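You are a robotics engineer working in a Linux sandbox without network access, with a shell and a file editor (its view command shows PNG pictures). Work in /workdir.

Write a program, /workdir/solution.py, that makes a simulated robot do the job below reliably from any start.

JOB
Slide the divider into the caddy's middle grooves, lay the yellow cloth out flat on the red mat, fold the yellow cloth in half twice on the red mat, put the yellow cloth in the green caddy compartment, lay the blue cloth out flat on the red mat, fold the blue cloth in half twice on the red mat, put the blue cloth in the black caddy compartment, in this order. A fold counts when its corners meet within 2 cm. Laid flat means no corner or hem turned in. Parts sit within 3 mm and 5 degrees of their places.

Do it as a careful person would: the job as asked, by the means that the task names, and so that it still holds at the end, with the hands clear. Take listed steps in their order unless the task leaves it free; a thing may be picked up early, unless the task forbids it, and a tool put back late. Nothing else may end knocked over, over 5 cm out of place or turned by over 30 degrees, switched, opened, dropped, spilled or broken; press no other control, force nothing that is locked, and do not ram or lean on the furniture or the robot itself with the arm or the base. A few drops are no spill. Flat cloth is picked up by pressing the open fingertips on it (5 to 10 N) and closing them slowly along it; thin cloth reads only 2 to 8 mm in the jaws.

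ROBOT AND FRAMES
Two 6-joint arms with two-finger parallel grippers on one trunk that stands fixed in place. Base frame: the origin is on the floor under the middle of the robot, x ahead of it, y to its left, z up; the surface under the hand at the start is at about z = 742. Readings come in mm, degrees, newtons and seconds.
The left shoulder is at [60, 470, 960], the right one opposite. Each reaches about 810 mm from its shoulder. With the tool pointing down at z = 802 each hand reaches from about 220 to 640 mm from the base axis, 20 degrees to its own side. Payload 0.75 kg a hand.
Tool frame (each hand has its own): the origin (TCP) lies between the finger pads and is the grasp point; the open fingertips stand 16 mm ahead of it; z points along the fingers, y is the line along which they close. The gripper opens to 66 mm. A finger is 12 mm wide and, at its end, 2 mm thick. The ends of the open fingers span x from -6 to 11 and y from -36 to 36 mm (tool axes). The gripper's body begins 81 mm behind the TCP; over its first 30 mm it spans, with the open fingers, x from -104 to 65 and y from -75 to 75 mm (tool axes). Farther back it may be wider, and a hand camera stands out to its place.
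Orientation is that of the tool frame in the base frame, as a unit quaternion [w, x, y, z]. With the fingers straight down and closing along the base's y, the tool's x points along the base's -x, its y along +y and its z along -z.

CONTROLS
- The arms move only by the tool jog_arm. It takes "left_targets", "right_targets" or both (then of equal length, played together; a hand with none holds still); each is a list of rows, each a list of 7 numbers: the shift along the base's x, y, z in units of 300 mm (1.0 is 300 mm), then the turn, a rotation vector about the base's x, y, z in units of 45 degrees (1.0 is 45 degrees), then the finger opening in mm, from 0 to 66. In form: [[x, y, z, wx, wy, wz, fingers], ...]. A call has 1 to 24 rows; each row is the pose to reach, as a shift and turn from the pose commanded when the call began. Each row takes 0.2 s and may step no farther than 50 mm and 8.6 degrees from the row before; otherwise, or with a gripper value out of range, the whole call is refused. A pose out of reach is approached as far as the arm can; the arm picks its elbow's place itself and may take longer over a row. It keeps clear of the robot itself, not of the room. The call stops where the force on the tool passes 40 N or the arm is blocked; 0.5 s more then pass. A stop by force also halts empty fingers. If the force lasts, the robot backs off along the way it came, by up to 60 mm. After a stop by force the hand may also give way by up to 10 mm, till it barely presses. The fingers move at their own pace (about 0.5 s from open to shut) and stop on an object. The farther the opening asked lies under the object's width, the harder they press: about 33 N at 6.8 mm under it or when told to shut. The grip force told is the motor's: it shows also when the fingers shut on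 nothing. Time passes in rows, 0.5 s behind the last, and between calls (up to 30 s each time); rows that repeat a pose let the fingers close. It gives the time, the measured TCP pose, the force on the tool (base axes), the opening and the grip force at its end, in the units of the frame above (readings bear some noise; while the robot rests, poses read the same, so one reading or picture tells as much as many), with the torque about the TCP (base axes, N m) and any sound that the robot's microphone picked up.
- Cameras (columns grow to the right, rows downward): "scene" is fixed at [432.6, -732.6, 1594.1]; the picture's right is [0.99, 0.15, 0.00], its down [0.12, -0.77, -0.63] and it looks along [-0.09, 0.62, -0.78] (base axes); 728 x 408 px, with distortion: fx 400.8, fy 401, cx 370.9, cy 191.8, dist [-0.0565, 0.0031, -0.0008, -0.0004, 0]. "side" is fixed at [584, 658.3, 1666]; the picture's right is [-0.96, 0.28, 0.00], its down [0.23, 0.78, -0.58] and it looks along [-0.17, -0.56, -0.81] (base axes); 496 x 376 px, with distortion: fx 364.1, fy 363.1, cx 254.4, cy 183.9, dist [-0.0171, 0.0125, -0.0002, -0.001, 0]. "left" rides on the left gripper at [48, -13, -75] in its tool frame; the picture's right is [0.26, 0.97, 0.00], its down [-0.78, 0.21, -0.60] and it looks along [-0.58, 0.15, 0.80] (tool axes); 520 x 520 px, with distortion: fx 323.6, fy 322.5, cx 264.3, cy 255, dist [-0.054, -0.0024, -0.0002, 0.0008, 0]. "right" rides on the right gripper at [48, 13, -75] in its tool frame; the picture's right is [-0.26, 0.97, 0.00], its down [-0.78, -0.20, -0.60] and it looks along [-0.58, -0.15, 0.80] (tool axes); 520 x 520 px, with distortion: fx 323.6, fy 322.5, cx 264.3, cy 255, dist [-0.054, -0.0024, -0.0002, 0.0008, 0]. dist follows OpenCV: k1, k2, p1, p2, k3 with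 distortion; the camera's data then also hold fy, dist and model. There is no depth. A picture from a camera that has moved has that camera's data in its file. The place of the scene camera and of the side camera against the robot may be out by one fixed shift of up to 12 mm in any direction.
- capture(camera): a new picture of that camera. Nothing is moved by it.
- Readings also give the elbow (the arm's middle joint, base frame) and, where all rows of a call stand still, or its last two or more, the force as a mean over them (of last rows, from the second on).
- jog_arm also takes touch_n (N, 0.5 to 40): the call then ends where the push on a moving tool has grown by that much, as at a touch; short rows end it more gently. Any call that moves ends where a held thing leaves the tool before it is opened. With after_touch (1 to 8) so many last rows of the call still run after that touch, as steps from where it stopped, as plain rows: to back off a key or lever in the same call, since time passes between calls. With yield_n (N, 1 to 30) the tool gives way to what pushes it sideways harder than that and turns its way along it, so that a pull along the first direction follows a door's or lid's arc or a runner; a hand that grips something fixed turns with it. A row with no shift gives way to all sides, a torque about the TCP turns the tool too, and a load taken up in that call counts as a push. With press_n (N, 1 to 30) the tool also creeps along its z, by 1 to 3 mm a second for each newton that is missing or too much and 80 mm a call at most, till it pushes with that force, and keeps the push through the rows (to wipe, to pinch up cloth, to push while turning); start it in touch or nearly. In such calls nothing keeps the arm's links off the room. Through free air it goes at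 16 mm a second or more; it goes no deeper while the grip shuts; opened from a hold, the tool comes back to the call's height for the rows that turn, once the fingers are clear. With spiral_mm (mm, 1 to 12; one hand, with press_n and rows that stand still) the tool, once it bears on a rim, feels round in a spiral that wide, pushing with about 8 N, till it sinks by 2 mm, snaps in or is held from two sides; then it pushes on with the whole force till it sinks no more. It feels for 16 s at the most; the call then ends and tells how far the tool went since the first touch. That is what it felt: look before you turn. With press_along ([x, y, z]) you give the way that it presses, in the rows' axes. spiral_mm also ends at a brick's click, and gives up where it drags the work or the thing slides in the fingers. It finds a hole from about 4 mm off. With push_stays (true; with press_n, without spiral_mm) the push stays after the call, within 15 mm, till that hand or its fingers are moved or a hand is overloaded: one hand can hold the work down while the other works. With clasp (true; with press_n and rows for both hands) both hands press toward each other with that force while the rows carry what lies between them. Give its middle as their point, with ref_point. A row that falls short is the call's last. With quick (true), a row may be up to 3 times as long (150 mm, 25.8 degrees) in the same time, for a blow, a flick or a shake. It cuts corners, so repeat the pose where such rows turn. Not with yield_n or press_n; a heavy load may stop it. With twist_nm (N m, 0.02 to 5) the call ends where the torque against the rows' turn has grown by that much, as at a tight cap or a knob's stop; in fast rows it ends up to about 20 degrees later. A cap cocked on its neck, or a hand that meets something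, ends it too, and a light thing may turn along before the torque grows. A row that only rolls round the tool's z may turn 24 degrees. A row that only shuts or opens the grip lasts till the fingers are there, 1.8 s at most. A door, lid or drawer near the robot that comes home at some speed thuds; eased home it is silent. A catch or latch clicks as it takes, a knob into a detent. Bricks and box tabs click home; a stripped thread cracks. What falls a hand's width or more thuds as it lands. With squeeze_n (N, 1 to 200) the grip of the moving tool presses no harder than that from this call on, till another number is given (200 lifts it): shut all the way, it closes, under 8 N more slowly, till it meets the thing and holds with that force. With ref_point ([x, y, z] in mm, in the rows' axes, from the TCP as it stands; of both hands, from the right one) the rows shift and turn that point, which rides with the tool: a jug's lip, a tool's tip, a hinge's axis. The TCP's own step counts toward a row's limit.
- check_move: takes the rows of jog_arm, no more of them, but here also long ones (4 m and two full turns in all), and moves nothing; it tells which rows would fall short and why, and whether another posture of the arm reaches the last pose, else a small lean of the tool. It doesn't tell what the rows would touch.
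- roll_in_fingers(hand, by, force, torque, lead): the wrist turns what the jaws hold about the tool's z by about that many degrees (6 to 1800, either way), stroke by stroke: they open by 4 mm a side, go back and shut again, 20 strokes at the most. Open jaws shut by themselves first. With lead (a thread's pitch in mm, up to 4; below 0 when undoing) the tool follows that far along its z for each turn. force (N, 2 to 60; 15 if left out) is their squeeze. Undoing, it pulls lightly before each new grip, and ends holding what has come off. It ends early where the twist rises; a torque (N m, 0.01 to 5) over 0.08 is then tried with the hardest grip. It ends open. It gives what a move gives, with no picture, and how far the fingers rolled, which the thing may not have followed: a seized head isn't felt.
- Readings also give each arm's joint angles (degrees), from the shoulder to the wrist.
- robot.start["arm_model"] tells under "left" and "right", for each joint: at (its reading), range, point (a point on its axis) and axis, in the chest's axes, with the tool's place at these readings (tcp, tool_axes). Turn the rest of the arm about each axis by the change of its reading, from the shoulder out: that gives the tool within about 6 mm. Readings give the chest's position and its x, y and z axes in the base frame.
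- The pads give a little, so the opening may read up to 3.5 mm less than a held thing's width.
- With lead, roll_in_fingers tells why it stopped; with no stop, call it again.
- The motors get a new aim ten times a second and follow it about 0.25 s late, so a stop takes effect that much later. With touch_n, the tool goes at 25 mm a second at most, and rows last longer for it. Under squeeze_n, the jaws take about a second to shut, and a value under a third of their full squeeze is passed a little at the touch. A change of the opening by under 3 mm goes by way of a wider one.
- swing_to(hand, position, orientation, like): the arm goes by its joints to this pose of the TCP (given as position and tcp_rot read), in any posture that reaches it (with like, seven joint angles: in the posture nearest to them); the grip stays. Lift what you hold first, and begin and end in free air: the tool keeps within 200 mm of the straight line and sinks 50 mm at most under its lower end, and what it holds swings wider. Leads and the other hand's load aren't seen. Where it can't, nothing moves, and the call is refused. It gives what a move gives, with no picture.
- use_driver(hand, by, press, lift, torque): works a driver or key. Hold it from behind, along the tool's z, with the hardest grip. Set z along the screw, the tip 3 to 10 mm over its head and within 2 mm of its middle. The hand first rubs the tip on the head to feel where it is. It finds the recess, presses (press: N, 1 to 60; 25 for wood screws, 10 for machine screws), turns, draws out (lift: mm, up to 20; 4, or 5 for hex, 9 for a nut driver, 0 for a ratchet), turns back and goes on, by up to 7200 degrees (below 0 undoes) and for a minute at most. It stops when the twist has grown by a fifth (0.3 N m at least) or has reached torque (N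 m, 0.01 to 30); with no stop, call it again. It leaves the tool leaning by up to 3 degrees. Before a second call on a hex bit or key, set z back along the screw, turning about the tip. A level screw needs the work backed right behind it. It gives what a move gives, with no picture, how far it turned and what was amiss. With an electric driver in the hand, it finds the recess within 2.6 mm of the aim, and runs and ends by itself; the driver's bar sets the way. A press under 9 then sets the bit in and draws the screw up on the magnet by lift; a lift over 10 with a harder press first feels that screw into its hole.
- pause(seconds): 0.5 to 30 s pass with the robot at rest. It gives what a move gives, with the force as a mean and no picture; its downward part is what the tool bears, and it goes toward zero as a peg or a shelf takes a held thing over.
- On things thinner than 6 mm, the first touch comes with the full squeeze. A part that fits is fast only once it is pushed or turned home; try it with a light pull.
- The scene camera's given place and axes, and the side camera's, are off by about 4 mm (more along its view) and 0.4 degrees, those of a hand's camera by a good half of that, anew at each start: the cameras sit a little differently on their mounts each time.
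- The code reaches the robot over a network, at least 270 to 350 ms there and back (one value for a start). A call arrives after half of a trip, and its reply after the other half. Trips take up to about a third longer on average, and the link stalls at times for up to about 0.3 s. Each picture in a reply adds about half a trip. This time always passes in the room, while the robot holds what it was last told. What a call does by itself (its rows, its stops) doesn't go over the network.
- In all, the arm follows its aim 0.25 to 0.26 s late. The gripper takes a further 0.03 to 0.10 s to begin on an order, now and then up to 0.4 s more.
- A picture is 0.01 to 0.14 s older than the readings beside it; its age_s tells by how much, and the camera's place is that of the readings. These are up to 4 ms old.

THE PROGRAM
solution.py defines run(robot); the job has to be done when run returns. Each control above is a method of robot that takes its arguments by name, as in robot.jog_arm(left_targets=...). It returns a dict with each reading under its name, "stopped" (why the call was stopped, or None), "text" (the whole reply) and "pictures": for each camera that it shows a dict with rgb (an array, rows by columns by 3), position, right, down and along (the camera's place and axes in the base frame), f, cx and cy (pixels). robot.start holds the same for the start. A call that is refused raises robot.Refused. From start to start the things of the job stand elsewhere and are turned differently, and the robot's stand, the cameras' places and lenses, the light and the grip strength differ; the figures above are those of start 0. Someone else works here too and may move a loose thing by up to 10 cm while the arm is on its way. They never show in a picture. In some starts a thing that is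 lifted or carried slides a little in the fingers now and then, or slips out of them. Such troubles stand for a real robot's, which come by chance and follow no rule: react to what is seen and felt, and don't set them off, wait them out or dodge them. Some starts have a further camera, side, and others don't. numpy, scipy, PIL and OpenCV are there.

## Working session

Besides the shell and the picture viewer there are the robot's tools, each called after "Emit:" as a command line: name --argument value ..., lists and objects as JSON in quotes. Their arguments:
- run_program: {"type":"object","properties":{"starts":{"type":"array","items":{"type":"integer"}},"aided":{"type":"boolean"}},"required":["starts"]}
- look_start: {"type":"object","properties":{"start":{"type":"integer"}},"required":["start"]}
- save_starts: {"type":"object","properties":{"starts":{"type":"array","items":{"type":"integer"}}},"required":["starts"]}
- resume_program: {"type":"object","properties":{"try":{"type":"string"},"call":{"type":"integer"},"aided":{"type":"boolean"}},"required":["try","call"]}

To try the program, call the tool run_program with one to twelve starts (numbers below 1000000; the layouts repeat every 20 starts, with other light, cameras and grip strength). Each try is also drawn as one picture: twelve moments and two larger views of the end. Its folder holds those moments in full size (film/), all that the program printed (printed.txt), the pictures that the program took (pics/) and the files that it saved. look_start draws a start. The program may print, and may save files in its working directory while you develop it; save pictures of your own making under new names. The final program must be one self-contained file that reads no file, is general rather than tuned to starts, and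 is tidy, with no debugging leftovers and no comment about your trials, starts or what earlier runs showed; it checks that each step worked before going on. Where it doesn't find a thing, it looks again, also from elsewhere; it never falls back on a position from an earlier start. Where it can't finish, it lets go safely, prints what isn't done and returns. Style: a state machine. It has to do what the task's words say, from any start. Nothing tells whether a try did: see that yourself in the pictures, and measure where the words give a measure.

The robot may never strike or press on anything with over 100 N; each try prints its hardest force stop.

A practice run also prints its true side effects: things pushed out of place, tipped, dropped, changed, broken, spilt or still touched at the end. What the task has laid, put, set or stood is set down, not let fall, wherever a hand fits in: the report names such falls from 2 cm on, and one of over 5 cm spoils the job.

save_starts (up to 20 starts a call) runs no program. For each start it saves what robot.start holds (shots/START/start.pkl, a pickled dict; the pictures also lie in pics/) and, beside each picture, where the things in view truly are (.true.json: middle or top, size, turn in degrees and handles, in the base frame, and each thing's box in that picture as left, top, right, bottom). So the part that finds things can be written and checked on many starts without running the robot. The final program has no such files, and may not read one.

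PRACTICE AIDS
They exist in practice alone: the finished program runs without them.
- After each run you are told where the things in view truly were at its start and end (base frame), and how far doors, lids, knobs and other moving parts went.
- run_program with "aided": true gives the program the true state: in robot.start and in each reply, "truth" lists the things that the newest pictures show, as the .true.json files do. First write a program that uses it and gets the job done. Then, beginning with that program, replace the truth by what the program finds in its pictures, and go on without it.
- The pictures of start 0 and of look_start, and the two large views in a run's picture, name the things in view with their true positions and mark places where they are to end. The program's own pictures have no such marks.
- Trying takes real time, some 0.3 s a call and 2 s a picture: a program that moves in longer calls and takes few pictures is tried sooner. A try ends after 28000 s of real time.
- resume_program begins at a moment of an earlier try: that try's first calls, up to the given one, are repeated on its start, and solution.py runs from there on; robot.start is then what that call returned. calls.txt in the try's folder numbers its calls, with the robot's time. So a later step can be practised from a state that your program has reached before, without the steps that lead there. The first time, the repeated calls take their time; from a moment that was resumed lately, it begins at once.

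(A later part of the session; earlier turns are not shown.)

```bash
cd /workdir; cat src/c_arm.py src/d_cloth_sight.py
```

```text
# ---------------------------------------------------------------- arms

class Pose:
    """A hand's place, its heading about the vertical, the lean of its fingers and their opening."""

    def __init__(self, position, yaw, lean=(0.0, 0.0), grip=None):
        self.position = np.array(position, float)
        self.yaw = float(yaw)
        self.lean = np.array(lean, float)
        self.grip = grip

    @classmethod
    def of(cls, position, matrix, near_yaw):
        fingers = matrix[:, 2]
        lean = unit(fingers[:2]) * math.degrees(math.acos(np.clip(-fingers[2], -1, 1)))
        upright = turn([-lean[1], lean[0], 0]) @ matrix
        return cls(position, near_yaw + wrap(heading(-upright[:2, 0]) - near_yaw), lean)

    @property
    def matrix(self):
        return tool(self.yaw, length(self.lean), heading(self.lean))

    @property
    def tip(self):
        return self.position + self.matrix @ FINGERTIP

    def but(self, position=None, yaw=None, lean=None, grip=None, by=(0, 0, 0)):
        return Pose((self.position if position is None else position) + np.asarray(by, float),
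                    self.yaw if yaw is None else yaw, self.lean if lean is None else lean,
                    self.grip if grip is None else grip)

    def with_tip_at(self, tip):
        return self.but(by=np.asarray(tip, float) - self.tip)

    def blend(self, other, share):
        return Pose(self.position + share * (other.position - self.position),
                    self.yaw + share * (other.yaw - self.yaw), self.lean + share * (other.lean - self.lean),
                    self.grip + share * (other.grip - self.grip))


class Arm:
    """One arm's geometry, and a model of how far its readings lie from the truth.

    The model holds six joint offsets, a shift of the base and the hand camera's seat. It is learnt
    from the edges of the mat in the hand camera's pictures.
    """

    SPAN = 588.0
    PRIOR = np.r_[1.0, 0.5, 0.6, 2.5, 1.6, 2.2, 10.0, 10.0, 2.0, 2.6, 1.5, 2.6, 0.2, 0.2, 0.1]
    BALLS = np.array([[0, 50, -98, 33], [0, -50, -98, 33], [-80, 0, -85, 33], [-40, 0, -110, 25], [45, 0, -88, 27],
                      [0, 0, -105, 40], [0, 0, -150, 42], [0, 25, -50, 25], [0, -25, -50, 25], [0, 0, -5, 30]])
    SLACK = np.diag([0.4, 0.4, 0.4, 0.05, 0.05, 0.05]) ** 2

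    def __init__(self, hand, start):
        model = start["arm_model"][hand]
        points = np.array(model["point"], float)
        self.hand = hand
        self.shoulder = points[1] + start["chest position"]
        self.upper = length(points[3] - points[1])
        self.fore = length(points[5] - points[3])
        self.wrist_to_tcp = length(np.array(model["tcp"]) - points[5])
        self.grip = OPEN
        self.information = np.diag(self.PRIOR ** -2.0)
        self.evidence = np.zeros(len(self.PRIOR))
        self.errors = np.zeros(len(self.PRIOR))

    def radial(self, position):
        return heading(np.asarray(position)[:2] - self.shoulder[:2])

    def within_turn(self, position, yaw):
        """The heading nearest to this one that the wrist reaches there without going round."""
        radial = self.radial(position)
        return float(np.clip(yaw, radial - 165, radial + 165))

    def elbow_for(self, wrists):
        """Where the elbow stands, upward, for wrists at these places."""
        way = wrists - self.shoulder
        flat = np.linalg.norm(way[..., :2], axis=-1, keepdims=True)
        span = np.clip(np.linalg.norm(way, axis=-1, keepdims=True), 50, self.upper + self.fore - 1)
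        rise = (np.arctan2(way[..., 2:], flat)
                + np.arccos((self.upper ** 2 + span ** 2 - self.fore ** 2) / (2 * self.upper * span)))
        return self.shoulder + self.upper * (np.cos(rise) * way * [1, 1, 0] / flat + np.sin(rise) * UP)

    def bulk(self, pose):
        """Middles and radii of balls that fill the gripper and the forearm."""
        matrix = pose.matrix
        wrist = pose.position - self.wrist_to_tcp * matrix[:, 2]
        forearm = np.linspace(wrist, self.elbow_for(wrist), 7)
        return np.vstack([pose.position + self.BALLS[:, :3] @ matrix.T, forearm]), np.r_[self.BALLS[:, 3], [48] * 7]

    def joint_axes(self, pose):
        fingers = pose.matrix[:, 2]
        wrist = pose.position - self.wrist_to_tcp * fingers
        elbow = self.elbow_for(wrist)
        across = unit(np.cross(UP, wrist - self.shoulder))
        forearm = unit(wrist - elbow)
        return [(UP, self.shoulder), (across, self.shoulder), (across, elbow),
                (forearm, wrist), (unit(np.cross(forearm, fingers)), wrist), (fingers, wrist)]

    def least_lean(self, read, way, most):
        """How much farther a pose has to lean that way for the arm to reach it, or None."""
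        extra = np.arange(0, most, 1.0)
        leans = np.radians(read.lean + extra[:, None] * way)
        sizes = np.linalg.norm(leans, axis=1, keepdims=True) + 1e-9
        fingers = np.c_[leans / sizes * np.sin(sizes), -np.cos(sizes)]
        wrists = read.tip - (self.wrist_to_tcp + FINGERTIP[2]) * fingers
        elbows = self.elbow_for(wrists)
        forearms = (wrists - elbows) / self.fore
        across = np.cross(UP, unit(read.tip - self.shoulder))
        fits = ((np.linalg.norm(wrists - self.shoulder, axis=1) < self.SPAN)
                & (elbows[:, 2] > self.shoulder[2] + 0.22 * self.upper)
                & (np.cross(forearms, fingers) @ across > 0.17) & ((forearms * fingers).sum(axis=1) > -0.5))
        return float(extra[fits.argmax()]) if fits.any() else None

    def within_reach(self, read):
        out = toward(self.radial(read.tip))
        extra = self.least_lean(read, out, 95)
        return read.but(lean=read.lean + extra * out).with_tip_at(read.tip) if extra else read

    def leaning(self, tip, yaw, level=False, least=0.0, grip=None):
        """The most upright pose with the fingertips there, or None; if level, both are at one height."""
        out = toward(self.radial(tip))
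        way = toward(yaw) * np.sign(toward(yaw) @ out + 1e-9) if level else out
        pose = Pose(tip, yaw, least * way, grip).with_tip_at(tip)
        extra = self.least_lean(self.read_of(pose), way, 38 - least if level else 95)
        return None if extra is None else pose.but(lean=(least + extra + min(extra, 2)) * way).with_tip_at(tip)

    def error_terms(self, pose, camera=None):
        """How each of the model's numbers shifts and turns the tool, or else its camera, about the TCP."""
        terms = np.zeros((6, len(self.PRIOR)))
        for k, (axis, point) in enumerate(self.joint_axes(pose)):
            terms[:, k] = np.r_[np.radians(np.cross(axis, pose.position - point)), axis]
        terms[:3, 6:9] = np.eye(3)
        if camera is not None:
            terms[:3, 9:12] = pose.matrix
            for k, axis in enumerate(pose.matrix.T):
                terms[:, 12 + k] = np.r_[np.radians(np.cross(axis, pose.position - camera)), axis]
        return terms

    def _moved(self, pose, sign):
        error = sign * self.error_terms(pose) @ self.errors
        return Pose.of(pose.position + error[:3], turn(error[3:]) @ pose.matrix, pose.yaw).but(grip=pose.grip)

    def true_of(self, read):
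        return self._moved(read, 1)

    def read_of(self, true):
        return self._moved(true, -1)

    def learn(self, view, read, mat):
        fit = fit_to_mat(view, mat, read.position, 20.0, 6.0)
        if fit is None:
            return False
        terms = self.error_terms(read, view.position)
        noise = 0.2 * fit[1] + self.SLACK
        surprise = fit[0] - terms @ self.errors
        spread = noise + terms @ np.linalg.solve(self.information, terms.T)
        if surprise @ np.linalg.solve(spread, surprise) > 60:
            return False
        self.information += terms.T @ np.linalg.solve(noise, terms)
        self.evidence += terms.T @ np.linalg.solve(noise, fit[0])
        self.errors = np.linalg.solve(self.information, self.evidence)
        return True

    def place_camera(self, view, read):
        error = self.error_terms(read, view.position) @ self.errors
        view.correct(error[:3], turn(error[3:]), read.position)


class Rig:
    """The robot: moves given as true poses, and pictures with true camera poses."""

    def __init__(self, robot):
        self.robot = robot
        self.reading = robot.start
        self.arms = {hand: Arm(hand, robot.start) for hand in HANDS}
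        self.fixed = {name: None for name in ("scene", "side") if name in robot.start["pictures"]}
        self.casts = {}

    def read(self, hand):
        w, x, y, z = self.reading[hand + "_tcp_rot"]
        position = np.array(self.reading[hand + "_position"], float)
        pose = Pose.of(position, Rotation.from_quat([x, y, z, w]).as_matrix(), self.arms[hand].radial(position))
        return pose.but(grip=self.arms[hand].grip)

    def pose(self, hand):
        return self.arms[hand].true_of(self.read(hand))

    def opening(self, hand):
        return float(self.reading[hand + "_opening"])

    def clearance(self, poses):
        """The gap between the two grippers and forearms; a hand with no pose given stays as it is."""
        (left, left_radii), (right, right_radii) = (self.arms[hand].bulk(poses.get(hand) or self.pose(hand))
                                                    for hand in HANDS)
        return float((np.linalg.norm(left[:, None] - right, axis=2) - left_radii[:, None] - right_radii).min())

    def park(self, hand):
        """Take a hand up and out to its own side."""
        now = self.pose(hand)
        parked = Pose([350, SIDE[hand] * 400, 1050], -SIDE[hand] * 45)
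        return self.move({hand: [now.but(by=UP * max(0, 900 - now.position[2])), parked]})

    def untangle(self, hand):
        """Swing an arm whose wrist has flipped over back to its usual posture."""
        joints = self.reading[hand + "_joint angles"]
        if abs(joints[4]) < 100 and joints[5] > -5:
            return
        self.move({hand: self.pose(hand).but(by=80 * UP)})
        x, y, z, w = Rotation.from_matrix(tool(-SIDE[hand] * 45)).as_quat()
        self.reading = self.robot.swing_to(hand=hand, position=[380.0, SIDE[hand] * 300, 1020.0],
                                           orientation=[w, x, y, z], like=[28, 0, 0, 100, 0, 80, -17])

    def picture(self, camera):
        view = View(self.robot.capture(camera=camera)["pictures"][camera], self.casts.get(camera))
        self.casts[camera] = view.cast
        return view

    def look(self, camera, learn_from=None):
        view = self.picture(camera)
        if camera in HANDS:
            if learn_from is not None:
                self.arms[camera].learn(view, self.read(camera), learn_from)
            self.arms[camera].place_camera(view, self.read(camera))
        elif self.fixed[camera] is not None:
            view.correct(self.fixed[camera][:3], turn(self.fixed[camera][3:]), view.position)
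        return view

    def jog(self, rows, **options):
        """Play rows of poses as they are to be read, as shifts from the present readings."""
        targets = {}
        for hand, poses in rows.items():
            now = self.read(hand)
            targets[hand + "_targets"] = [
                [*map(float, (pose.position - now.position) / 300),
                 *map(float, turn_vector(pose.matrix @ now.matrix.T) / 45), float(np.clip(pose.grip, 0, OPEN))]
                for pose in poses]
            self.arms[hand].grip = poses[-1].grip
        self.reading = self.robot.jog_arm(**targets, **options)
        return self.reading["stopped"]

    def rows_along(self, ways, step):
        """Rows that take the hands together through their true poses, leaning where the reach asks for it."""
        rows = [{hand: self.read(hand) for hand in ways}]
        for k in range(max(map(len, ways.values()))):
            goals = {}
            for hand, way in ways.items():
                goal = self.arms[hand].read_of(way[min(k, len(way) - 1)])
                radial = self.arms[hand].radial(goal.position)
                goals[hand] = goal.but(yaw=radial + wrap(goal.yaw - radial),
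                                       grip=rows[-1][hand].grip if goal.grip is None else goal.grip)
            for row in steps_between(rows[-1], goals, step, 7.0):
                row = {hand: self.arms[hand].within_reach(pose) for hand, pose in row.items()}
                rows += steps_between(rows[-1], row, 48.0, 8.0)
        return rows[1:]

    def move(self, ways, step=44.0, rest=0, **options):
        """Take the hands through their true poses. Gives why they stopped short, or None."""
        rows = self.rows_along({hand: way if isinstance(way, list) else [way] for hand, way in ways.items()}, step)
        gap = min(self.clearance({hand: self.arms[hand].true_of(pose) for hand, pose in row.items()}) for row in rows)
        idle = [hand for hand in HANDS if hand not in ways and self.arms[hand].grip > 0]
        if idle and gap < min(40, self.clearance({}) - 3):
            self.park(idle[0])
        elif gap < min(-12, self.clearance({}) - 3):
            return "the other arm is in the way"
        rows += rows[-1:] * rest
        for _ in range(len(rows) // 20 + 4):
            now = {hand: self.read(hand) for hand in ways}
            now = {hand: pose.but(yaw=rows[0][hand].yaw + wrap(pose.yaw - rows[0][hand].yaw))
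                   for hand, pose in now.items()}
            rows = steps_between(now, rows[0], 49.0, 8.2) + rows[1:]
            stopped = self.jog({hand: [row[hand] for row in rows[:24]] for hand in ways}, **options)
            cut = re.search(r"in row (\d+).*left the tool|out of reach.*?row (\d+)", self.reading["text"])
            if stopped and "left the tool" not in stopped:
                return stopped
            if cut and stopped and any(rows[0][hand].grip == rows[-1][hand].grip == 0 and not self.holds(hand)
                                       for hand in ways):
                return stopped
            rows = rows[int(cut.group(1) or cut.group(2)) if cut else 24:]
            if not rows:
                return None
        return "out of reach"

    def holds(self, hand):
        return self.arms[hand].grip == 0 and self.opening(hand) > 0.6 and self.squeeze(hand) > 1.0

    def squeeze(self, hand):
        return float(self.reading[hand + "_gripper_force"])


def steps_between(starts, goals, step, twist):
    """Even steps of the hands from one set of poses to another."""
    count = max(1, *(math.ceil(max(length(goals[hand].position - start.position) / step,
                                   math.hypot(goals[hand].yaw - start.yaw, length(goals[hand].lean - start.lean)) / twist))
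                     for hand, start in starts.items()))
    return [{hand: start.blend(goals[hand], k / count) for hand, start in starts.items()} for k in range(1, count + 1)]


# ---------------------------------------------------------------- the cloth as seen from above

class Chart:
    """Where a cloth lies, from several views, on a grid of millimetres in the mat's frame."""

    LOW = np.array([-270, -222])
    HIGH = np.array([330, 520])

    def __init__(self, mat, colour, views, z=MAT_Z + 1.5):
        self.mat = mat
        local = np.stack(np.meshgrid(*map(np.arange, self.LOW, self.HIGH), indexing="ij"), axis=-1)
        points = np.concatenate([mat.world(local), np.full((*local.shape[:2], 1), z)], axis=-1)
        on_mat = (np.abs(local) < MAT_HALF - 2).all(axis=-1)
        cloth_votes, bare_votes = np.zeros((2, *on_mat.shape))
        for view in views:
            seen = view.colours_at(points)
            cloth = self.cloth_in(seen, colour)
            other = seen.is_blue() if colour == "yellow" else seen.is_yellow()
            bare = ~cloth & (seen.is_mat() | other | (seen.is_table() & ~on_mat))
            weight = view.sharpness_at(points)
            cloth_votes += weight * cloth
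            bare_votes += weight * bare
        self.bare = bare_votes * 1.5 > cloth_votes
        self.mask = ndimage.binary_fill_holes(largest_part(morph(cloth_votes > bare_votes * 1.5, cv2.MORPH_OPEN, 2)))
        self.area = int(self.mask.sum())
        self.middle = mat.world(np.argwhere(self.mask).mean(axis=0) + self.LOW) if self.area else None

    @staticmethod
    def cloth_in(seen, colour):
        if colour == "yellow":
            core = morph(seen.is_yellow(), cv2.MORPH_OPEN, 2)
            return morph(core, cv2.MORPH_DILATE, 4) & (seen.blue < -0.55) & (seen.bright > 25)
        core = morph(morph(seen.is_blue(), cv2.MORPH_OPEN, 2), cv2.MORPH_CLOSE, 11) & ~seen.is_mat()
        rim = morph(core, cv2.MORPH_DILATE, 4) & morph(seen.is_mat(), cv2.MORPH_DILATE, 6)
        return core | (rim & (seen.red < 0.28) & (seen.bright > 50))

    def cells(self, xy):
        return np.moveaxis(self.mat.local(xy) - self.LOW, -1, 0)

    def covers(self, xy):
        return ndimage.map_coordinates(self.mask, self.cells(np.atleast_2d(xy)), order=0)

    def is_bare(self, xy):
        return ndimage.map_coordinates(self.bare, self.cells(np.atleast_2d(xy)), order=0)

    def has_left(self, earlier):
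        """Whether the cloth has gone from where an earlier chart showed it."""
        return (morph(earlier.mask, cv2.MORPH_ERODE, 15) & self.bare).sum() > 1200

    def outline(self):
        """Points a millimetre apart, anticlockwise, and whether bare ground is seen next to each."""
        contour = max(cv2.findContours(self.mask.astype(np.uint8), cv2.RETR_EXTERNAL, cv2.CHAIN_APPROX_NONE)[0], key=len)
        points = self.mat.world(contour[:, 0, ::-1] + self.LOW)
        if cv2.contourArea(points.astype(np.float32), oriented=True) < 0:
            points = points[::-1]
        points = ndimage.gaussian_filter1d(points, 1.5, axis=0, mode="wrap")
        points = np.vstack([points, points[:1]])
        run = np.r_[0, np.cumsum(np.linalg.norm(np.diff(points, axis=0), axis=1))]
        points = np.column_stack([np.interp(np.arange(run[-1]), run, points[:, k]) for k in (0, 1)])
        along = np.roll(points, -3, axis=0) - np.roll(points, 3, axis=0)
        outward = along[:, ::-1] * [1, -1] / np.linalg.norm(along, axis=1, keepdims=True)
        return points + 0.5 * outward, self.is_bare(points + 6 * outward)

    def corners(self):
        points, free = self.outline()
        ahead, behind = np.roll(points, -22, axis=0) - points, points - np.roll(points, 22, axis=0)
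        bend = wrap(np.degrees(np.arctan2(ahead[:, 1], ahead[:, 0]) - np.arctan2(behind[:, 1], behind[:, 0])))
        peaks = np.nonzero((bend > 35) & (bend == ndimage.maximum_filter1d(bend, 45, mode="wrap")))[0]
        return [Corner(np.roll(points, -k, axis=0), np.roll(free, -k)) for k in peaks]


def fit_line(points):
    middle = points.mean(axis=0)
    way = np.linalg.svd(points - middle, full_matrices=False)[2][0]
    way = way * np.sign(way @ (points[-1] - points[0]))
    return middle, way, float(np.std((points - middle) @ left_of(way)))


def meeting(point, way, other_point, other_way):
    return point + way * ((other_point - point) @ left_of(other_way)) / (way @ left_of(other_way) + 1e-9)


class Corner:
    """A point of the outline with the two edges that leave it; the cloth lies to the left of the first."""

    def __init__(self, points, free):
        sides = points, np.roll(points[::-1], 1, axis=0)
        lines = [fit_line(side[5:38]) for side in sides]
        self.edges = [line[1] for line in lines]
        self.angle = (heading(self.edges[1]) - heading(self.edges[0])) % 360
        crossing = meeting(*lines[0][:2], *lines[1][:2])
        self.bluntness = length(crossing - points[0]) + lines[0][2] + lines[1][2]
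        self.tip = crossing if length(crossing - points[0]) < 7 else points[0]
        self.inward = toward(heading(self.edges[0]) + self.angle / 2)
        self.free = float(np.r_[free[:38], free[-38:]].mean())
        self.runs = [self.straight_run(side) for side in sides]

    @staticmethod
    def straight_run(side):
        """The farthest point to which the outline keeps near a straight line."""
        end = 30
        for k in range(35, min(len(side) // 2, 420), 5):
            if np.abs((side[:k] - side[0]) @ left_of(unit(side[k] - side[0]))).max() > 4 + 0.025 * k:
                break
            end = k
        return side[end]

    @property
    def doubt(self):
        """Near zero for a true corner of the cloth that lies flat."""
        return abs(self.angle - 90) / 20 + self.bluntness / 4 + 4 * (1 - self.free)


class Quad:
    """The four-sided figure nearest to a cloth's outline; side k runs anticlockwise from corner k."""

    def __init__(self, chart):
        points, free = chart.outline()
        box = cv2.boxPoints(cv2.minAreaRect(points.astype(np.float32))).astype(float)
        if cv2.contourArea(box.astype(np.float32), oriented=True) < 0:
            box = box[::-1]
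        lines = [self.side_near(points, start, end) for start, end in zip(box, np.roll(box, -1, axis=0))]
        corners = np.array([meeting(*lines[k - 1], *lines[k]) for k in range(4)])
        self.corners = np.roll(corners, -int(np.argmin(corners[:, 0] + np.roll(corners[:, 0], -1))), axis=0)
        self.edges = np.roll(self.corners, -1, axis=0) - self.corners
        self.sides = np.linalg.norm(self.edges, axis=1)
        self.middles = self.corners + self.edges / 2
        self.missing = np.linalg.norm(points - self.corners[:, None], axis=2).min(axis=1)
        depths = [(points - corner) @ left_of(unit(edge)) for corner, edge in zip(self.corners, self.edges)]
        self.ragged = float(np.abs(np.min(depths, axis=0)).max())
        self.free = float(free.mean())

    @staticmethod
    def side_near(points, start, end):
        way = unit(end - start)
        share, depth = (points - start) @ way / length(end - start), (points - start) @ left_of(way)
        near = (np.abs(share - 0.5) < 0.42) & (depth < 0.4 * depth.max())
        return fit_line(points[near])[:2] if near.sum() > 10 else (start, way)
```

```bash
cd /workdir; cat src/e_handling.py src/f_cloth_job.py
```

```text
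# ---------------------------------------------------------------- pinching and laying cloth

CLOTH = 296.0
PINCH = 48.0


def pinch_at(rig, hand, xy, closing, opening, turn_by=0.0, z=MAT_Z):
    """The pose for a pinch there that leaves the wrist room to turn by so much, or None."""
    arm = rig.arms[hand]
    liked = arm.radial(xy) - np.clip(turn_by / 2, -70, 70)
    off = wrap(heading(closing) + 90 - liked, 180)
    for yaw in (liked + off, liked + off - math.copysign(180, off)):
        pose = arm.leaning(at(xy, z + 1), yaw, level=True, grip=opening)
        if pose and arm.within_turn(xy, yaw) == yaw and (
                not rig.holds(OTHER[hand]) or rig.clearance({hand: pose}) > 5):
            return pose
    return None


def tilted(pose, way, degrees):
    """The pose with the fingertip on that side lower than the other."""
    closing = unit(pose.matrix[:2, 1])
    return pose.but(lean=pose.lean - degrees * closing * np.sign(closing @ way)).with_tip_at(pose.tip)


def corner_pinch(rig, hand, corner, closing, opening, turn_by):
    """A pinch just inside a corner, along a hem or the diagonal, as near to a direction as the arm can do it."""
    angle = math.radians(np.clip(corner.angle, 20, 170))
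    choices = [(corner.tip + corner.inward * min(11 / math.sin(angle / 2), 24), corner.inward)]
    for k, hem in enumerate(corner.edges):
        inside = left_of(hem) * (1 - 2 * k)
        choices.append((corner.tip + 12 * inside + hem * (10 + np.clip(12 / math.tan(angle), 0, 18)), hem))
    poses = (pinch_at(rig, hand, outer + way * opening / 2, way, opening, turn_by)
             for outer, way in sorted(choices, key=lambda choice: -abs(choice[1] @ closing)))
    return next((pose for pose in poses if pose is not None), None)


def inward_lean(gap):
    """How far the fingertips of two hands lean toward each other to keep the grippers apart."""
    return float(np.clip((190 - gap) / 4, 0, 25))


def crease_pinches(rig, left_spot, right_spot, opening):
    """Pinches across a line at two of its points, or None."""
    poses = {}
    lean = inward_lean(length(left_spot - right_spot))
    for hand, spot, other in (("left", left_spot, right_spot), ("right", right_spot, left_spot)):
        arm, inward = rig.arms[hand], unit(other - spot)
        tip = at(spot, MAT_Z + 1)
        pose = Pose(tip, heading(inward) + (180 if lean else 0), lean * inward, opening).with_tip_at(tip)
        extra = arm.least_lean(arm.read_of(pose), inward, 38 - lean)
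        if extra is None:
            return None
        total = lean + extra + min(extra, 2)
        poses[hand] = pose.but(lean=total * inward).with_tip_at(tip + at(inward, 0.3) * min(total, 5))
    return poses


def touch_down(rig, poses):
    """Set the fingertips on the cloth, making up for the arm's lag on the last stretch."""
    if rig.move({hand: pose.but(by=20 * UP) for hand, pose in poses.items()}, step=36):
        return False
    misses = {hand: (pose.tip - rig.pose(hand).tip) * [1, 1, 0] for hand, pose in poses.items()}
    if max(map(length, misses.values())) > 14:
        return False
    return not rig.move({hand: pose.but(by=UP + 0.7 * misses[hand]) for hand, pose in poses.items()}, step=12)


def sweep(rig, spots, shifts):
    """Press the fingertips on the cloth and slide it over the mat."""
    poses = {}
    for hand, spot in spots.items():
        outermost = max((spot, spot + shifts[hand]), key=lambda xy: length(xy - rig.arms[hand].shoulder[:2]))
        pose = rig.arms[hand].leaning(at(outermost, MAT_Z + 1), -SIDE[hand] * 60, grip=3.0)
        poses[hand] = pose.with_tip_at(at(spot, MAT_Z + 1))
    if rig.move({hand: pose.but(by=70 * UP) for hand, pose in poses.items()}) or not touch_down(rig, poses):
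        return
    count = math.ceil(max(map(length, shifts.values())) / 9)
    shares = np.r_[np.zeros(3), np.arange(1, count + 1) / count]
    rig.jog({hand: [rig.read(hand).but(by=at(shifts[hand] * share, 0)) for share in shares] for hand in poses},
            press_n=4, press_along=[0, 0, -1])
    rig.move({hand: rig.pose(hand).but(by=70 * UP) for hand in poses})


def pinch(rig, poses):
    """Press the open fingertips on the cloth and close them. Gives whether every hand holds it."""
    if not touch_down(rig, poses):
        return False
    for pressing in (6, 1, 1):
        rig.jog({hand: [rig.read(hand)] * pressing + [rig.read(hand).but(grip=0)] * 2 for hand in poses},
                press_n=7, squeeze_n=40)
        if all(rig.opening(hand) < 14 for hand in poses):
            break
    slack = [hand for hand in poses if rig.squeeze(hand) < 15 and rig.opening(hand) > 0.6]
    if slack:
        rig.jog({hand: [rig.read(hand).but(grip=grip) for grip in (rig.opening(hand) + 1.5, 0, 0)] for hand in slack})
    return all(map(rig.holds, poses))


def unpinch(rig, shifts, opening):
    """Open the fingers while they press and slide, which draws the pinched ridge flat, and lift them."""
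    shares = (0, 0, 0.2, 0.4, 0.6, 0.8, 1, 1)
    rig.jog({hand: [rig.read(hand).but(grip=opening * share, by=at(shift * share, 0)) for share in shares]
             for hand, shift in shifts.items()}, press_n=6, press_along=[0, 0, -1])
    rig.move({hand: rig.pose(hand).but(by=50 * UP) for hand in shifts})


def lay(rig, end, chord, span, drop, travel, tilt=0.0, back=0.0):
    """Let the cloth hang between both hands, and lay it down by drawing it along to an end.

    The line from the right hand to the left turns to the heading chord. A travel above zero goes
    to the left of that line. Gives whether both hands still hold.
    """
    now = {hand: rig.pose(hand) for hand in HANDS}
    line = (now["left"].tip - now["right"].tip)[:2]
    middle = now["right"].tip[:2] + line / 2
    turn_by = wrap(chord - heading(line))
    path = travel * toward(chord + 90)
    start = end - path

    def pose(hand, spot, height, turned, gap, tilted):
        arm, across = rig.arms[hand], SIDE[hand] * toward(heading(line) + turned * turn_by)
        tip = at(spot + across * gap / 2, MAT_Z + height)
        yaw = arm.within_turn(tip, now[hand].yaw + turned * turn_by)
        return Pose(tip, yaw, -inward_lean(gap) * across - tilted * tilt * unit(path), 0).with_tip_at(tip)

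    top = drop + 35
    rise = [(middle, 100, 0.1, min(length(line), span) - 6, 0), ((middle + start) / 2, top, 0.7, span - 8, 0),
            (start, top, 1, span - 6, 0)]
    fall = [(start + share * path, height, 1, span - 4, share)
            for share, height in ((0.13, 0.95 * drop), (0.48, 0.45 * drop), (0.8, 0.08 * drop + 16), (1, 11))]
    if back:
        fall[-1:] = [(end, 24, 1, span - 4, 1), (end - 0.4 * back * unit(path), 13, 1, span - 4, 1),
                     (end - back * unit(path), 3, 1, span - 4, 1)]
    for stations, step, rest in ((rise, 40, 2), (fall, 20 + drop / 18, 0)):
        stopped = rig.move({hand: [pose(hand, *station) for station in stations] for hand in HANDS}, step, rest)
        if stopped or not all(map(rig.holds, HANDS)):
            return False
    return True


def let_go(rig, hands, opening, z=MAT_Z + 4, away=(0.0, 0.0)):
    """Bring the fingertips down to a height, open them, and lift them off."""
    ways = {}
    for hand in hands:
        now = rig.pose(hand)
        upright = now.but(lean=(0, 0)) if now.tip[2] > z + 60 else now
        down = upright.with_tip_at(at(now.tip, min(z, now.tip[2])))
        ways[hand] = [down, down.but(grip=opening), down.but(grip=opening),
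                      down.but(grip=opening, by=at(away, 0) - 20 * down.matrix[:, 2]),
                      down.but(grip=opening, by=at(away, 30) - 45 * down.matrix[:, 2])]
    if ways:
        rig.move(ways, step=36)


# ---------------------------------------------------------------- the work on one cloth

class Machine:
    """States are methods that give the name of the next state; each may be entered only so often."""

    FIRST = None
    LIMITS = {}

    def work(self):
        """Gives whether the machine came to its goal."""
        self.visits = dict.fromkeys(self.LIMITS, 0)
        state = self.FIRST
        while state != "done":
            self.visits[state] += 1
            if self.visits[state] > self.LIMITS[state]:
                return False
            state = getattr(self, state)()
        return True


def lookout(rig, mat, hand, x=10, y=205, z=1025, yaw=127):
    """A pose high on the hand's own side of the mat, its camera looking inward."""
    side = SIDE[hand]
    return rig.arms[hand].leaning(at(mat.world([x, y * side]), z), mat.yaw - yaw * side, grip=OPEN)


class ClothJob(Machine):
    FIRST = "inspect"
    LIMITS = dict(inspect=25, take_any=5, draw_out=6, take_tail=8, take_neighbour=8, smooth=6, unroll=5, pull=5,
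                  fold_once=2, check_once=3,
                  fold_twice=2, check_twice=3, stow=2, check_stowed=2)
    V = dict(op=PINCH, tilt=0, gap=22, one=False, stow=0)

    def __init__(self, rig, mat, colour, compartment):
        self.rig, self.mat, self.colour, self.compartment = rig, mat, colour, compartment
        self.views, self.chart = [], None
        self.missed = []
        self.holder, self.last, self.smoothed = None, None, 0
        self.lane = mat.origin[1] / 2

    # -- looking

    def see(self, poses, fixed=False):
        for hand in poses:
            self.rig.untangle(hand)
        self.rig.move(poses)
        self.views = [self.rig.look(hand, self.mat) for hand in poses]
        self.views += [self.rig.look(camera) for camera in self.rig.fixed if fixed]
        self.chart = Chart(self.mat, self.colour, self.views)
        return self.chart.area > 3000

    def see_mat(self, **place):
        return self.see({hand: lookout(self.rig, self.mat, hand, **place) for hand in HANDS})

    def is_on_mat(self):
        return (np.abs(self.mat.local(self.chart.outline()[0])) < MAT_HALF + 3).all()

    def is_flat(self):
        quad = Quad(self.chart)
        return (self.is_on_mat() and quad.free > 0.85 and quad.sides.min() > CLOTH - 14
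                and self.chart.area > 0.955 * CLOTH ** 2 and quad.missing.max() < 9 and quad.ragged < 9)

    def best_corner(self, hand, cost):
        def total(corner):
            return corner.doubt + cost(corner) + 1.5 * sum(length(corner.tip - tip) < 25 for tip in self.missed)

        corners = [corner for corner in self.chart.corners()
                   if corner_pinch(self.rig, hand, corner, corner.inward, OPEN, 0) is not None]
        return min(corners, key=total, default=None)

    def near_corners(self):
        """The two ends of the hem nearest to the robot, if the cloth lies mostly open."""
        if self.chart.area < 0.68 * CLOTH ** 2:
            return None
        corners = self.chart.corners()
        ends = {hand: min(corners, key=lambda corner: length(corner.tip - spot) + 4 * corner.doubt)
                for hand, spot in zip(HANDS, Quad(self.chart).corners)}
        return ends if 215 < length(ends["left"].tip - ends["right"].tip) < CLOTH + 20 else None

    # -- taking hold

    def take(self, corners, closings, opening, turn_by):
        """Pinch corners, aiming again from just above them. Gives whether all are held."""
        rig, hands = self.rig, list(corners)

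        def poses():
            return {hand: corner_pinch(rig, hand, corner, closings[hand], opening, turn_by)
                    for hand, corner in corners.items()}

        for tilt in (0, 2.5, -2):
            aims = poses()
            if None in aims.values() or rig.move({hand: aim.but(by=125 * UP) for hand, aim in aims.items()}):
                break
            closer = Chart(self.mat, self.colour, self.views + [rig.look(hand, self.mat) for hand in corners])
            if closer.area < 3000 or not tilt and closer.has_left(self.chart):
                return False
            seen = closer.corners()
            for hand, corner in corners.items():
                again = min(seen, key=lambda other: length(other.tip - corner.tip) + 4 * other.doubt, default=corner)
                corners[hand] = again if length(again.tip - corner.tip) < (40 if tilt else 25) else corner
            if pinch(rig, {hand: tilted(pose or aims[hand], corners[hand].inward, tilt)
                           for hand, pose in poses().items()}):
                self.missed = []
                return True
            corners = {hand: corner for hand, corner in corners.items() if not rig.holds(hand)}
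            unpinch(rig, dict.fromkeys(corners, np.zeros(2)), opening)
        self.missed += [corner.tip for corner in corners.values()]
        let_go(rig, [hand for hand in hands if rig.holds(hand)], opening)
        return False

    def take_along_hem(self, hand, corner, opening, turn_by=0.0):
        longer = max(corner.runs, key=lambda end: length(end - corner.tip))
        return self.take({hand: corner}, {hand: unit(longer - corner.tip)}, opening, turn_by)

    def start_again(self):
        let_go(self.rig, [hand for hand in HANDS if self.rig.arms[hand].grip == 0], OPEN)
        return "inspect"

    def held_gap(self):
        return length((self.rig.pose("left").tip - self.rig.pose("right").tip)[:2])

    # -- states

    def inspect(self):
        if not (self.see_mat() and self.is_on_mat()):
            self.views += [self.rig.look(camera) for camera in self.rig.fixed]
            rough = Chart(self.mat, self.colour, self.views)
            x, y = self.mat.local(rough.middle) if rough.area > 3000 else (30, 320)
            self.chart = rough
            if y > 150:
                self.see({"left": lookout(self.rig, self.mat, "left", x - 20, y + 60, 1025, 90)}, fixed=True)
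            if self.chart.area < 3000:
                return "inspect"
        quad = Quad(self.chart)
        last, self.last = self.last, None
        if self.is_flat() or self.chart.area > 79000 and self.rig.reading["clock"] > 190 and last in ('pull', 'unroll'):
            return "fold_once"
        if self.near_corners() is None:
            return "take_any"
        if last == "smooth":
            return "unroll"
        if last == "unroll" and self.chart.area > 0.92 * CLOTH ** 2 and quad.missing.max() < 12:
            return "pull"
        return "smooth" if self.smoothed < 3 and quad.sides[0] > CLOTH - 60 else "take_any"

    def take_any(self):
        """Take the corner that looks most like a single layer."""
        self.holder = "left" if self.mat.local(self.chart.middle)[1] > 30 else "right"
        corner = self.best_corner(self.holder, lambda c: -min(length(end - c.tip) for end in c.runs) / 80)
        if corner is None:
            return "inspect"
        self.smoothed = 0
        taken = self.take_along_hem(self.holder, corner, OPEN, wrap(-70 * SIDE[self.holder] - heading(corner.inward)))
        return "draw_out" if taken else "inspect"

    def draw_out(self):
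        """Drag the cloth out from the one hand that holds it, so that a corner trails behind."""
        rig, hand, (x, y) = self.rig, self.holder, self.mat.origin
        arm, now = rig.arms[hand], rig.pose(hand)
        start, end = np.array({"left": [(470, -110), (290, y + 280)], "right": [(490, 95), (285, y / 2 - 205)]}[hand])
        low = 765 if hand == "left" else 850
        here = now.tip[:2]
        stations = [(here, 950), ((here + start) / 2, 1150), (start, 1150)]
        stations += [(start + share * (end - start), max(z, low))
                     for share, z in ((0.12, 1090), (0.45, 920), (0.72, 800), (1, 765))]
        twist = np.clip(now.yaw - arm.radial(here), -150, 150)
        way = [Pose(at(xy, z), arm.radial(xy) + twist, grip=0) for xy, z in stations]
        return "take_tail" if not rig.move({hand: way}, step=40) and rig.holds(hand) else self.start_again()

    def take_tail(self):
        """Take the trailing corner too and lay the cloth down between both hands; the first then lets go."""
        hand, anchor = OTHER[self.holder], self.rig.pose(self.holder).tip[:2]
        place = (0, 60, 1010, 90) if hand == "right" else (40, 160, 1010, 105)
        if not self.see({hand: lookout(self.rig, self.mat, hand, *place)}, fixed=True):
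            return self.start_again()
        corner = self.best_corner(hand, lambda c: -length(c.tip - anchor) / 25)
        if corner is None or length(corner.tip - anchor) < 200 or len(self.missed) > 2:
            return self.start_again()
        diagonal = min(length(end - corner.tip) for end in corner.runs) > 55
        if not (self.take({hand: corner}, {hand: corner.inward}, PINCH + 4, 0) if diagonal
                else self.take_along_hem(hand, corner, PINCH)):
            return "take_tail"
        if not lay(self.rig, np.array([282, self.mat.origin[1] + 20]), 90, self.held_gap(), 250, 330):
            return self.start_again()
        let_go(self.rig, [self.holder], OPEN)
        self.holder = hand
        return "take_neighbour"

    def take_neighbour(self):
        """Take the trailing tip, which is a corner next to the held one, and lay the cloth open."""
        hand, anchor = OTHER[self.holder], self.rig.pose(self.holder).tip[:2]
        if not self.see({hand: lookout(self.rig, self.mat, hand, 30, 130, 1010, 110)}, fixed=True):
            return self.start_again()

        def outer_hem(corner):
            return max(corner.runs, key=lambda end: unit(end - corner.tip) @ unit(corner.tip - anchor)) - corner.tip

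        def cost(corner):
            fits = corner.tip[0] - anchor[0] > 150 and 200 < length(corner.tip - anchor) < CLOTH + 10
            return (length(outer_hem(corner)) < 90) * 0.7 + (not fits) * 9 - (corner.tip[0] - anchor[0] - 200) / 100

        corner = self.best_corner(hand, cost)
        if corner is None or corner.doubt + cost(corner) > 2.7 or len(self.missed) > 2:
            self.missed = []
            return "draw_out"
        turn_by = wrap(90 - heading(SIDE[hand] * (corner.tip - anchor)))
        if not (self.take({hand: corner}, {hand: unit(outer_hem(corner))}, PINCH, turn_by)
                if length(outer_hem(corner)) >= 90 else self.take_along_hem(hand, corner, PINCH, turn_by)):
            return "take_neighbour"
        span = np.clip(self.held_gap(), CLOTH - 2 * PINCH + 20, CLOTH - 24)
        lay(self.rig, np.array([598, self.lane]), 90, span, 275, -355)
        self.last = "open"
        return self.start_again()

    def smooth(self):
        """Lift the cloth by its near hem and draw it flat."""
        corners = self.near_corners()
        hem = corners["left"].tip - corners["right"].tip
        self.smoothed += 1
        if not self.take(corners, dict.fromkeys(HANDS, left_of(unit(hem))), PINCH, wrap(90 - heading(hem))):
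            return "inspect"
        mode = self.V['release']
        if not lay(self.rig, np.array([284, self.lane]), 90, self.held_gap(), 262, 350, back=22 if mode else 0):
            return self.start_again()
        if mode == 1:
            unpinch(self.rig, dict.fromkeys(HANDS, np.array([-36.0, 0.0])), PINCH + 4)
        else:
            let_go(self.rig, HANDS, PINCH + 12)
        self.last = "smooth"
        return "inspect"

    def slide_by_side(self, side, distance):
        """Slide the cloth by two of its corners, outward over the side between them."""
        quad = Quad(self.chart)
        along = unit(quad.edges[side])
        outward = -left_of(along)
        ends = [(quad.corners[side] + 25 * (along - outward), distance * outward - 4 * along),
                (quad.corners[(side + 1) % 4] - 25 * (along + outward), distance * outward + 4 * along)]
        ends.sort(key=lambda end: -end[0][1])
        sweep(self.rig, *({hand: end[k] for hand, end in zip(HANDS, ends)} for k in (0, 1)))

    def unroll(self):
        """Slide the cloth away from its tucked hem, which clings to the mat and rolls out."""
        quad = Quad(self.chart)
        tucked = CLOTH - quad.sides[1::2].min() + 1.2 * quad.missing[:2].max()
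        self.slide_by_side(2, np.clip(2 * tucked + 10, 30, 640 - quad.corners[:, 0].max()))
        self.last = "unroll"
        return "inspect"

    def pull(self):
        self.slide_by_side(0, 35)
        self.last = "pull"
        return "inspect"

    def fold(self, spots, end, chord):
        """Lift the cloth by two points of its middle line, and lay the hanging halves down together."""
        rig = self.rig
        poses = crease_pinches(rig, *sorted(spots, key=lambda spot: -spot[1]), PINCH)
        if poses is None:
            return
        apart = {hand: unit(pose.tip - poses[OTHER[hand]].tip) * 4 * length(pose.lean) for hand, pose in poses.items()}
        if rig.move({hand: [pose.but(by=150 * UP + apart[hand]), pose.but(by=100 * UP)] for hand, pose in poses.items()}):
            return
        if Chart(self.mat, self.colour, [rig.look(hand, self.mat) for hand in HANDS]).has_left(self.chart):
            return
        for tilt in (0, 2, -2):
            if pinch(rig, {hand: tilted(pose, toward(0), tilt) for hand, pose in poses.items() if not rig.holds(hand)}):
                break
            unpinch(rig, {hand: np.zeros(2) for hand in HANDS if not rig.holds(hand)}, PINCH)
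        if all(map(rig.holds, HANDS)) and lay(rig, end, chord, self.held_gap(), 140, 195, 20):
            let_go(rig, HANDS, 22, MAT_Z + 11, 14 * toward(chord + 90))
        else:
            self.start_again()

    def fold_once(self):
        quad = Quad(self.chart)
        right, left = quad.middles[1::2] + unit(quad.edges[1]) * self.V['offset'] / 2
        inward = 12 * unit(left - right)
        self.fold([left - inward, right + inward], np.array([self.mat.origin[0] / 2 + 220, 100]), 8)
        return "check_once"

    def check_once(self):
        self.see_mat()
        sides = np.sort(Quad(self.chart).sides)
        return "fold_twice" if sides[1] < 190 and sides[2] > 250 else "inspect"

    def fold_twice(self):
        return "check_twice"

    def check_twice(self):
        self.see_mat(x=0, y=150, z=930, yaw=90)
        return "stow" if Quad(self.chart).sides.max() < 215 else "done"

    def stow(self):
        return "check_stowed"

    def check_stowed(self):
        rig = self.rig
        rig.move({"right": rig.arms["right"].leaning(at(self.compartment + [0, -75], 900), 90, grip=OPEN)})
        rig.look("right")
        return "done"
```

```bash
cd /workdir; cat dev/show.py dev/charts2.py dev/lib.py dev/tools.py dev/build.sh dev/flow.py; cd dev; python3 show.py 012 "[0,2,3,5,6,8,10,11]" "lift" 7 280 right
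```

```text
import sys; sys.path.insert(0,'/workdir/dev')
from lib import *
def pics(run, pats, cams=None, half=330, centre=(450,20,880)):
    out=[]
    for k,p,r in caps(run):
        if any(re.search(t, r['tag']) for t in pats) and (cams is None or k in cams):
            im=p['rgb'][:,:,::-1].copy()
            if k in('scene','side'):
                u,v=proj(p,[centre])[0]; h=int(half*p['f']/np.linalg.norm(np.array(centre)-p['position']))
                im=cv2.getRectSubPix(im,(2*h,2*h),(float(u),float(v))); im=cv2.resize(im,(520,520),interpolation=cv2.INTER_CUBIC)
            cv2.putText(im,'%s %s %s'%(run.split('start')[-1],k[:2],r['tag']),(5,28),0,0.95,(0,255,0),2)
            out.append(im)
    return out
import re
if __name__=='__main__':
    ims=[]
    for k in eval(sys.argv[2]):
        ims+=pics('/workdir/runs/%s_start%d'%(sys.argv[1],k),sys.argv[3].split(','),sys.argv[6].split(',') if len(sys.argv)>6 else None)
    grid(ims,int(sys.argv[4]),'/workdir/pics/o.png',int(sys.argv[5]))
import sys; sys.path.insert(0,'/workdir/dev')
from charts import *
# inspect charts with the pinch marks of the state that follows
ims=[]
for k in eval(sys.argv[2]):
    run='/workdir/runs/%s_start%d'%(sys.argv[1],k); sts=states(run)
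    for i,st in enumerate(sts):
        if any(re.search(t,st) for t in sys.argv[3].split(',')):
            nxt=sts[i+1] if i+1<len(sts) else st
            im=chart_img(run,st,scale=float(sys.argv[5]),marks_from=nxt)
            if im is not None:
                cv2.putText(im,'>'+nxt[2:],(5,im.shape[0]-8),0,0.6,(255,255,255),2); ims.append(im)
grid(ims,int(sys.argv[4]),'/workdir/pics/o.png')
import glob
for _f in sorted(glob.glob('/workdir/src/*.py')):
    exec(compile(open(_f).read(), _f, 'exec'))
from tools import *
def qmat(q): return Rotation.from_quat([q[1], q[2], q[3], q[0]]).as_matrix()
def truth_of(i):
    d = {}
    for f in glob.glob(f'/workdir/shots/{i % 20}/pics/*.true.json'):
        for t in json.load(open(f))['things']: d[t['name']] = t
    return d
np.set_printoptions(suppress=True, precision=2, linewidth=170)
def view_of(p): return View(p, p.get('cast'))
def draw_chart(ch, views, scale=0.6, marks=()):
    local = np.stack(np.meshgrid(*map(np.arange, ch.LOW, ch.HIGH), indexing="ij"), axis=-1)
    pts = np.concatenate([ch.mat.world(local), np.full((*local.shape[:2], 1), 743.5)], axis=-1)
    acc = np.zeros((*pts.shape[:2], 3)); W = np.zeros(pts.shape[:2]) + 1e-12
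    for v in views:
        px = v.project(pts.reshape(-1, 3)).astype(np.float32).reshape(*pts.shape[:2], 2)
        im = cv2.remap(v.rgb, px, None, cv2.INTER_CUBIC); c = v.colours_at(pts)
        good = (c.is_mat() | c.is_table() | c.is_blue() | (c.blue < -0.5) & (c.bright > 35) | (c.bright > 90))
        w = (v.sharpness_at(pts) * (0.02 * (c.bright > 0) + cv2.GaussianBlur(morph(good, cv2.MORPH_CLOSE, 4).astype(np.float32), (0, 0), 2))) ** 4
        acc += w[..., None] * im; W += w
    im = np.clip(acc / W[..., None] * 1.15, 0, 255).astype(np.uint8)[::-1, ::-1, ::-1].copy()
    def P(xy):
        c = ch.HIGH - 1 - ch.mat.local(xy); return (int(c[1]), int(c[0]))
    if ch.area > 500:
        o, free = ch.outline()
        for p, f in zip(o[::4], free[::4]): cv2.circle(im, P(p), 1, (0, 255, 0) if f else (255, 0, 255), -1)
        for c in ch.corners():
            cv2.circle(im, P(c.tip), 6, (255, 255, 255), 1); cv2.putText(im, '%.0f/%.1f' % (c.angle, c.doubt), P(c.tip - 12 * c.inward), 0, 0.55, (255, 255, 255), 2)
    for m in marks: cv2.drawMarker(im, P(m), (255, 255, 0), 0, 14, 2)
    return cv2.resize(im, None, fx=scale, fy=scale, interpolation=cv2.INTER_AREA)
def mat_of(run):
    return Frame(**{k: v for k, v in pickle.load(open(sorted(glob.glob(run + '/cp_*.pkl'))[0], 'rb'))['mat'].items() if k != 'axes'})
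import pickle, json, glob, os, sys
import numpy as np, cv2
def load(run):
    return pickle.load(open(run + '/log.pkl', 'rb'))
def lastrun(k=-1):
    return sorted(glob.glob('/workdir/runs/*'))[k]
def proj(p, P):
    R = np.array([p['right'], p['down'], p['along']])
    Q = (np.atleast_2d(P) - p['position']) @ R.T
    x = Q[:, :2] / Q[:, 2:]
    r2 = (x ** 2).sum(1, keepdims=True)
    d = p['dist']
    x = x * (1 + d[0] * r2 + d[1] * r2 ** 2)
    out = x * [p['f'], p['fy']] + [p['cx'], p['cy']]
    out[(Q[:, 2] < 5) | (r2[:, 0] > 2.5)] = np.nan
    return out
def rect(c, size, yaw, z, n=30):
    a = np.radians(yaw); u = np.array([np.cos(a), np.sin(a)]) * size[0] / 2; v = np.array([-np.sin(a), np.cos(a)]) * size[1] / 2
    cs = [np.array(c[:2]) + s * u + t * v for s, t in [(1, 1), (1, -1), (-1, -1), (-1, 1), (1, 1)]]
    pts = np.vstack([np.linspace(cs[i], cs[i + 1], n) for i in range(4)])
    return np.c_[pts, np.full(len(pts), z)]
def poly(im, uv, col=(0, 255, 0)):
    for a, b in zip(uv[:-1], uv[1:]):
        if np.isfinite(a).all() and np.isfinite(b).all():
            cv2.line(im, tuple((a * 16).astype(int)), tuple((b * 16).astype(int)), col, 1, cv2.LINE_AA, 4)
def grid(ims, n, path, size=None):
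    if size: ims = [cv2.resize(i, (int(i.shape[1] * size / i.shape[0]), size), interpolation=cv2.INTER_AREA if size < i.shape[0] else cv2.INTER_CUBIC) for i in ims]
    H = max(i.shape[0] for i in ims); W = max(i.shape[1] for i in ims)
    ims = [cv2.copyMakeBorder(i, 0, H - i.shape[0], 0, W - i.shape[1], cv2.BORDER_CONSTANT) for i in ims]
    while len(ims) % n: ims.append(np.zeros_like(ims[0]))
    cv2.imwrite(path, np.vstack([np.hstack(ims[i:i + n]) for i in range(0, len(ims), n)]))
def ortho(p, x0, x1, y0, y1, z=742, s=1.0):
    """top view: up = +x, left = +y"""
    xs = np.arange(x1, x0, -1 / s); ys = np.arange(y1, y0, -1 / s)
    X, Y = np.meshgrid(xs, ys, indexing='ij')
    uv = proj(p, np.c_[X.ravel(), Y.ravel(), np.full(X.size, z)]).astype(np.float32)
    uv = np.nan_to_num(uv, nan=-10).reshape(*X.shape, 2)
    return cv2.remap(p['rgb'][:, :, ::-1].copy(), uv[..., 0], uv[..., 1], cv2.INTER_CUBIC)
def caps(run):
    return [(kw, rep['pictures'][kw], rep) for n, kw, rep in load(run) if n == 'cap']
def sheet(run, n=4, size=390, sel=None, path='/workdir/pics/o.png', sq=True):
    ims = []
    for i, (c, p, rep) in enumerate(caps(run)):
        if sel is not None and i not in sel: continue
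        im = p['rgb'][:, :, ::-1].copy()
        if sq and im.shape[1] > im.shape[0]:
            u = proj(p, [[430, 30, 850]])[0, 0]; h = im.shape[0]
            a = int(np.clip(u - h / 2, 0, im.shape[1] - h)); im = im[:, a:a + h].copy()
        cv2.putText(im, '%d %s' % (i, c), (5, 22), 0, 0.7, (0, 255, 0), 2)
        ims.append(im)
    grid(ims, n, path, size)
if __name__ == '__main__':
    run = sys.argv[1] if len(sys.argv) > 1 and sys.argv[1] != '-' else lastrun()
    sheet(run, int(sys.argv[2]) if len(sys.argv) > 2 else 4, int(sys.argv[3]) if len(sys.argv) > 3 else 390, eval(sys.argv[4]) if len(sys.argv) > 4 else None)
#!/bin/bash
# build.sh [experiment.py ...]: concatenates src (and the hooks with an experiment) into solution.py
cd /workdir
if [ -n "$1" ]; then cat src/*.py dev/hook.py "$@" > solution.py; else cat src/*.py > solution.py; fi
python3 -m py_compile solution.py && date
import sys,re,glob
run=sys.argv[1]
ks=eval(sys.argv[2]) if len(sys.argv)>2 else sorted(int(d.split('start')[-1]) for d in glob.glob('/workdir/runs/%s_start*'%run))
for k in ks:
    out=[];last=None
    for l in open('/workdir/runs/%s_start%d/trace.txt'%(run,k)):
        if l.startswith('=='):
            m=re.match(r'== (\w):(\S+) -> (\S+) t=(\d+) real=(\d+) ?(.*)',l)
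            name=m.group(2).replace('take_','').replace('inspect','I').replace('draw_out','draw').replace('neighbour','nb').replace('smooth','sm')
            out.append((m.group(1).upper()+': ' if m.group(1)!=last else '')+name+('('+m.group(6).strip()+')' if m.group(6).strip() else '')); last=m.group(1); t=m.group(4),m.group(5)
        elif 'Error' in l: out.append(l.strip())
    print(k,' '.join(out),'t=%s real=%s'%t)
```

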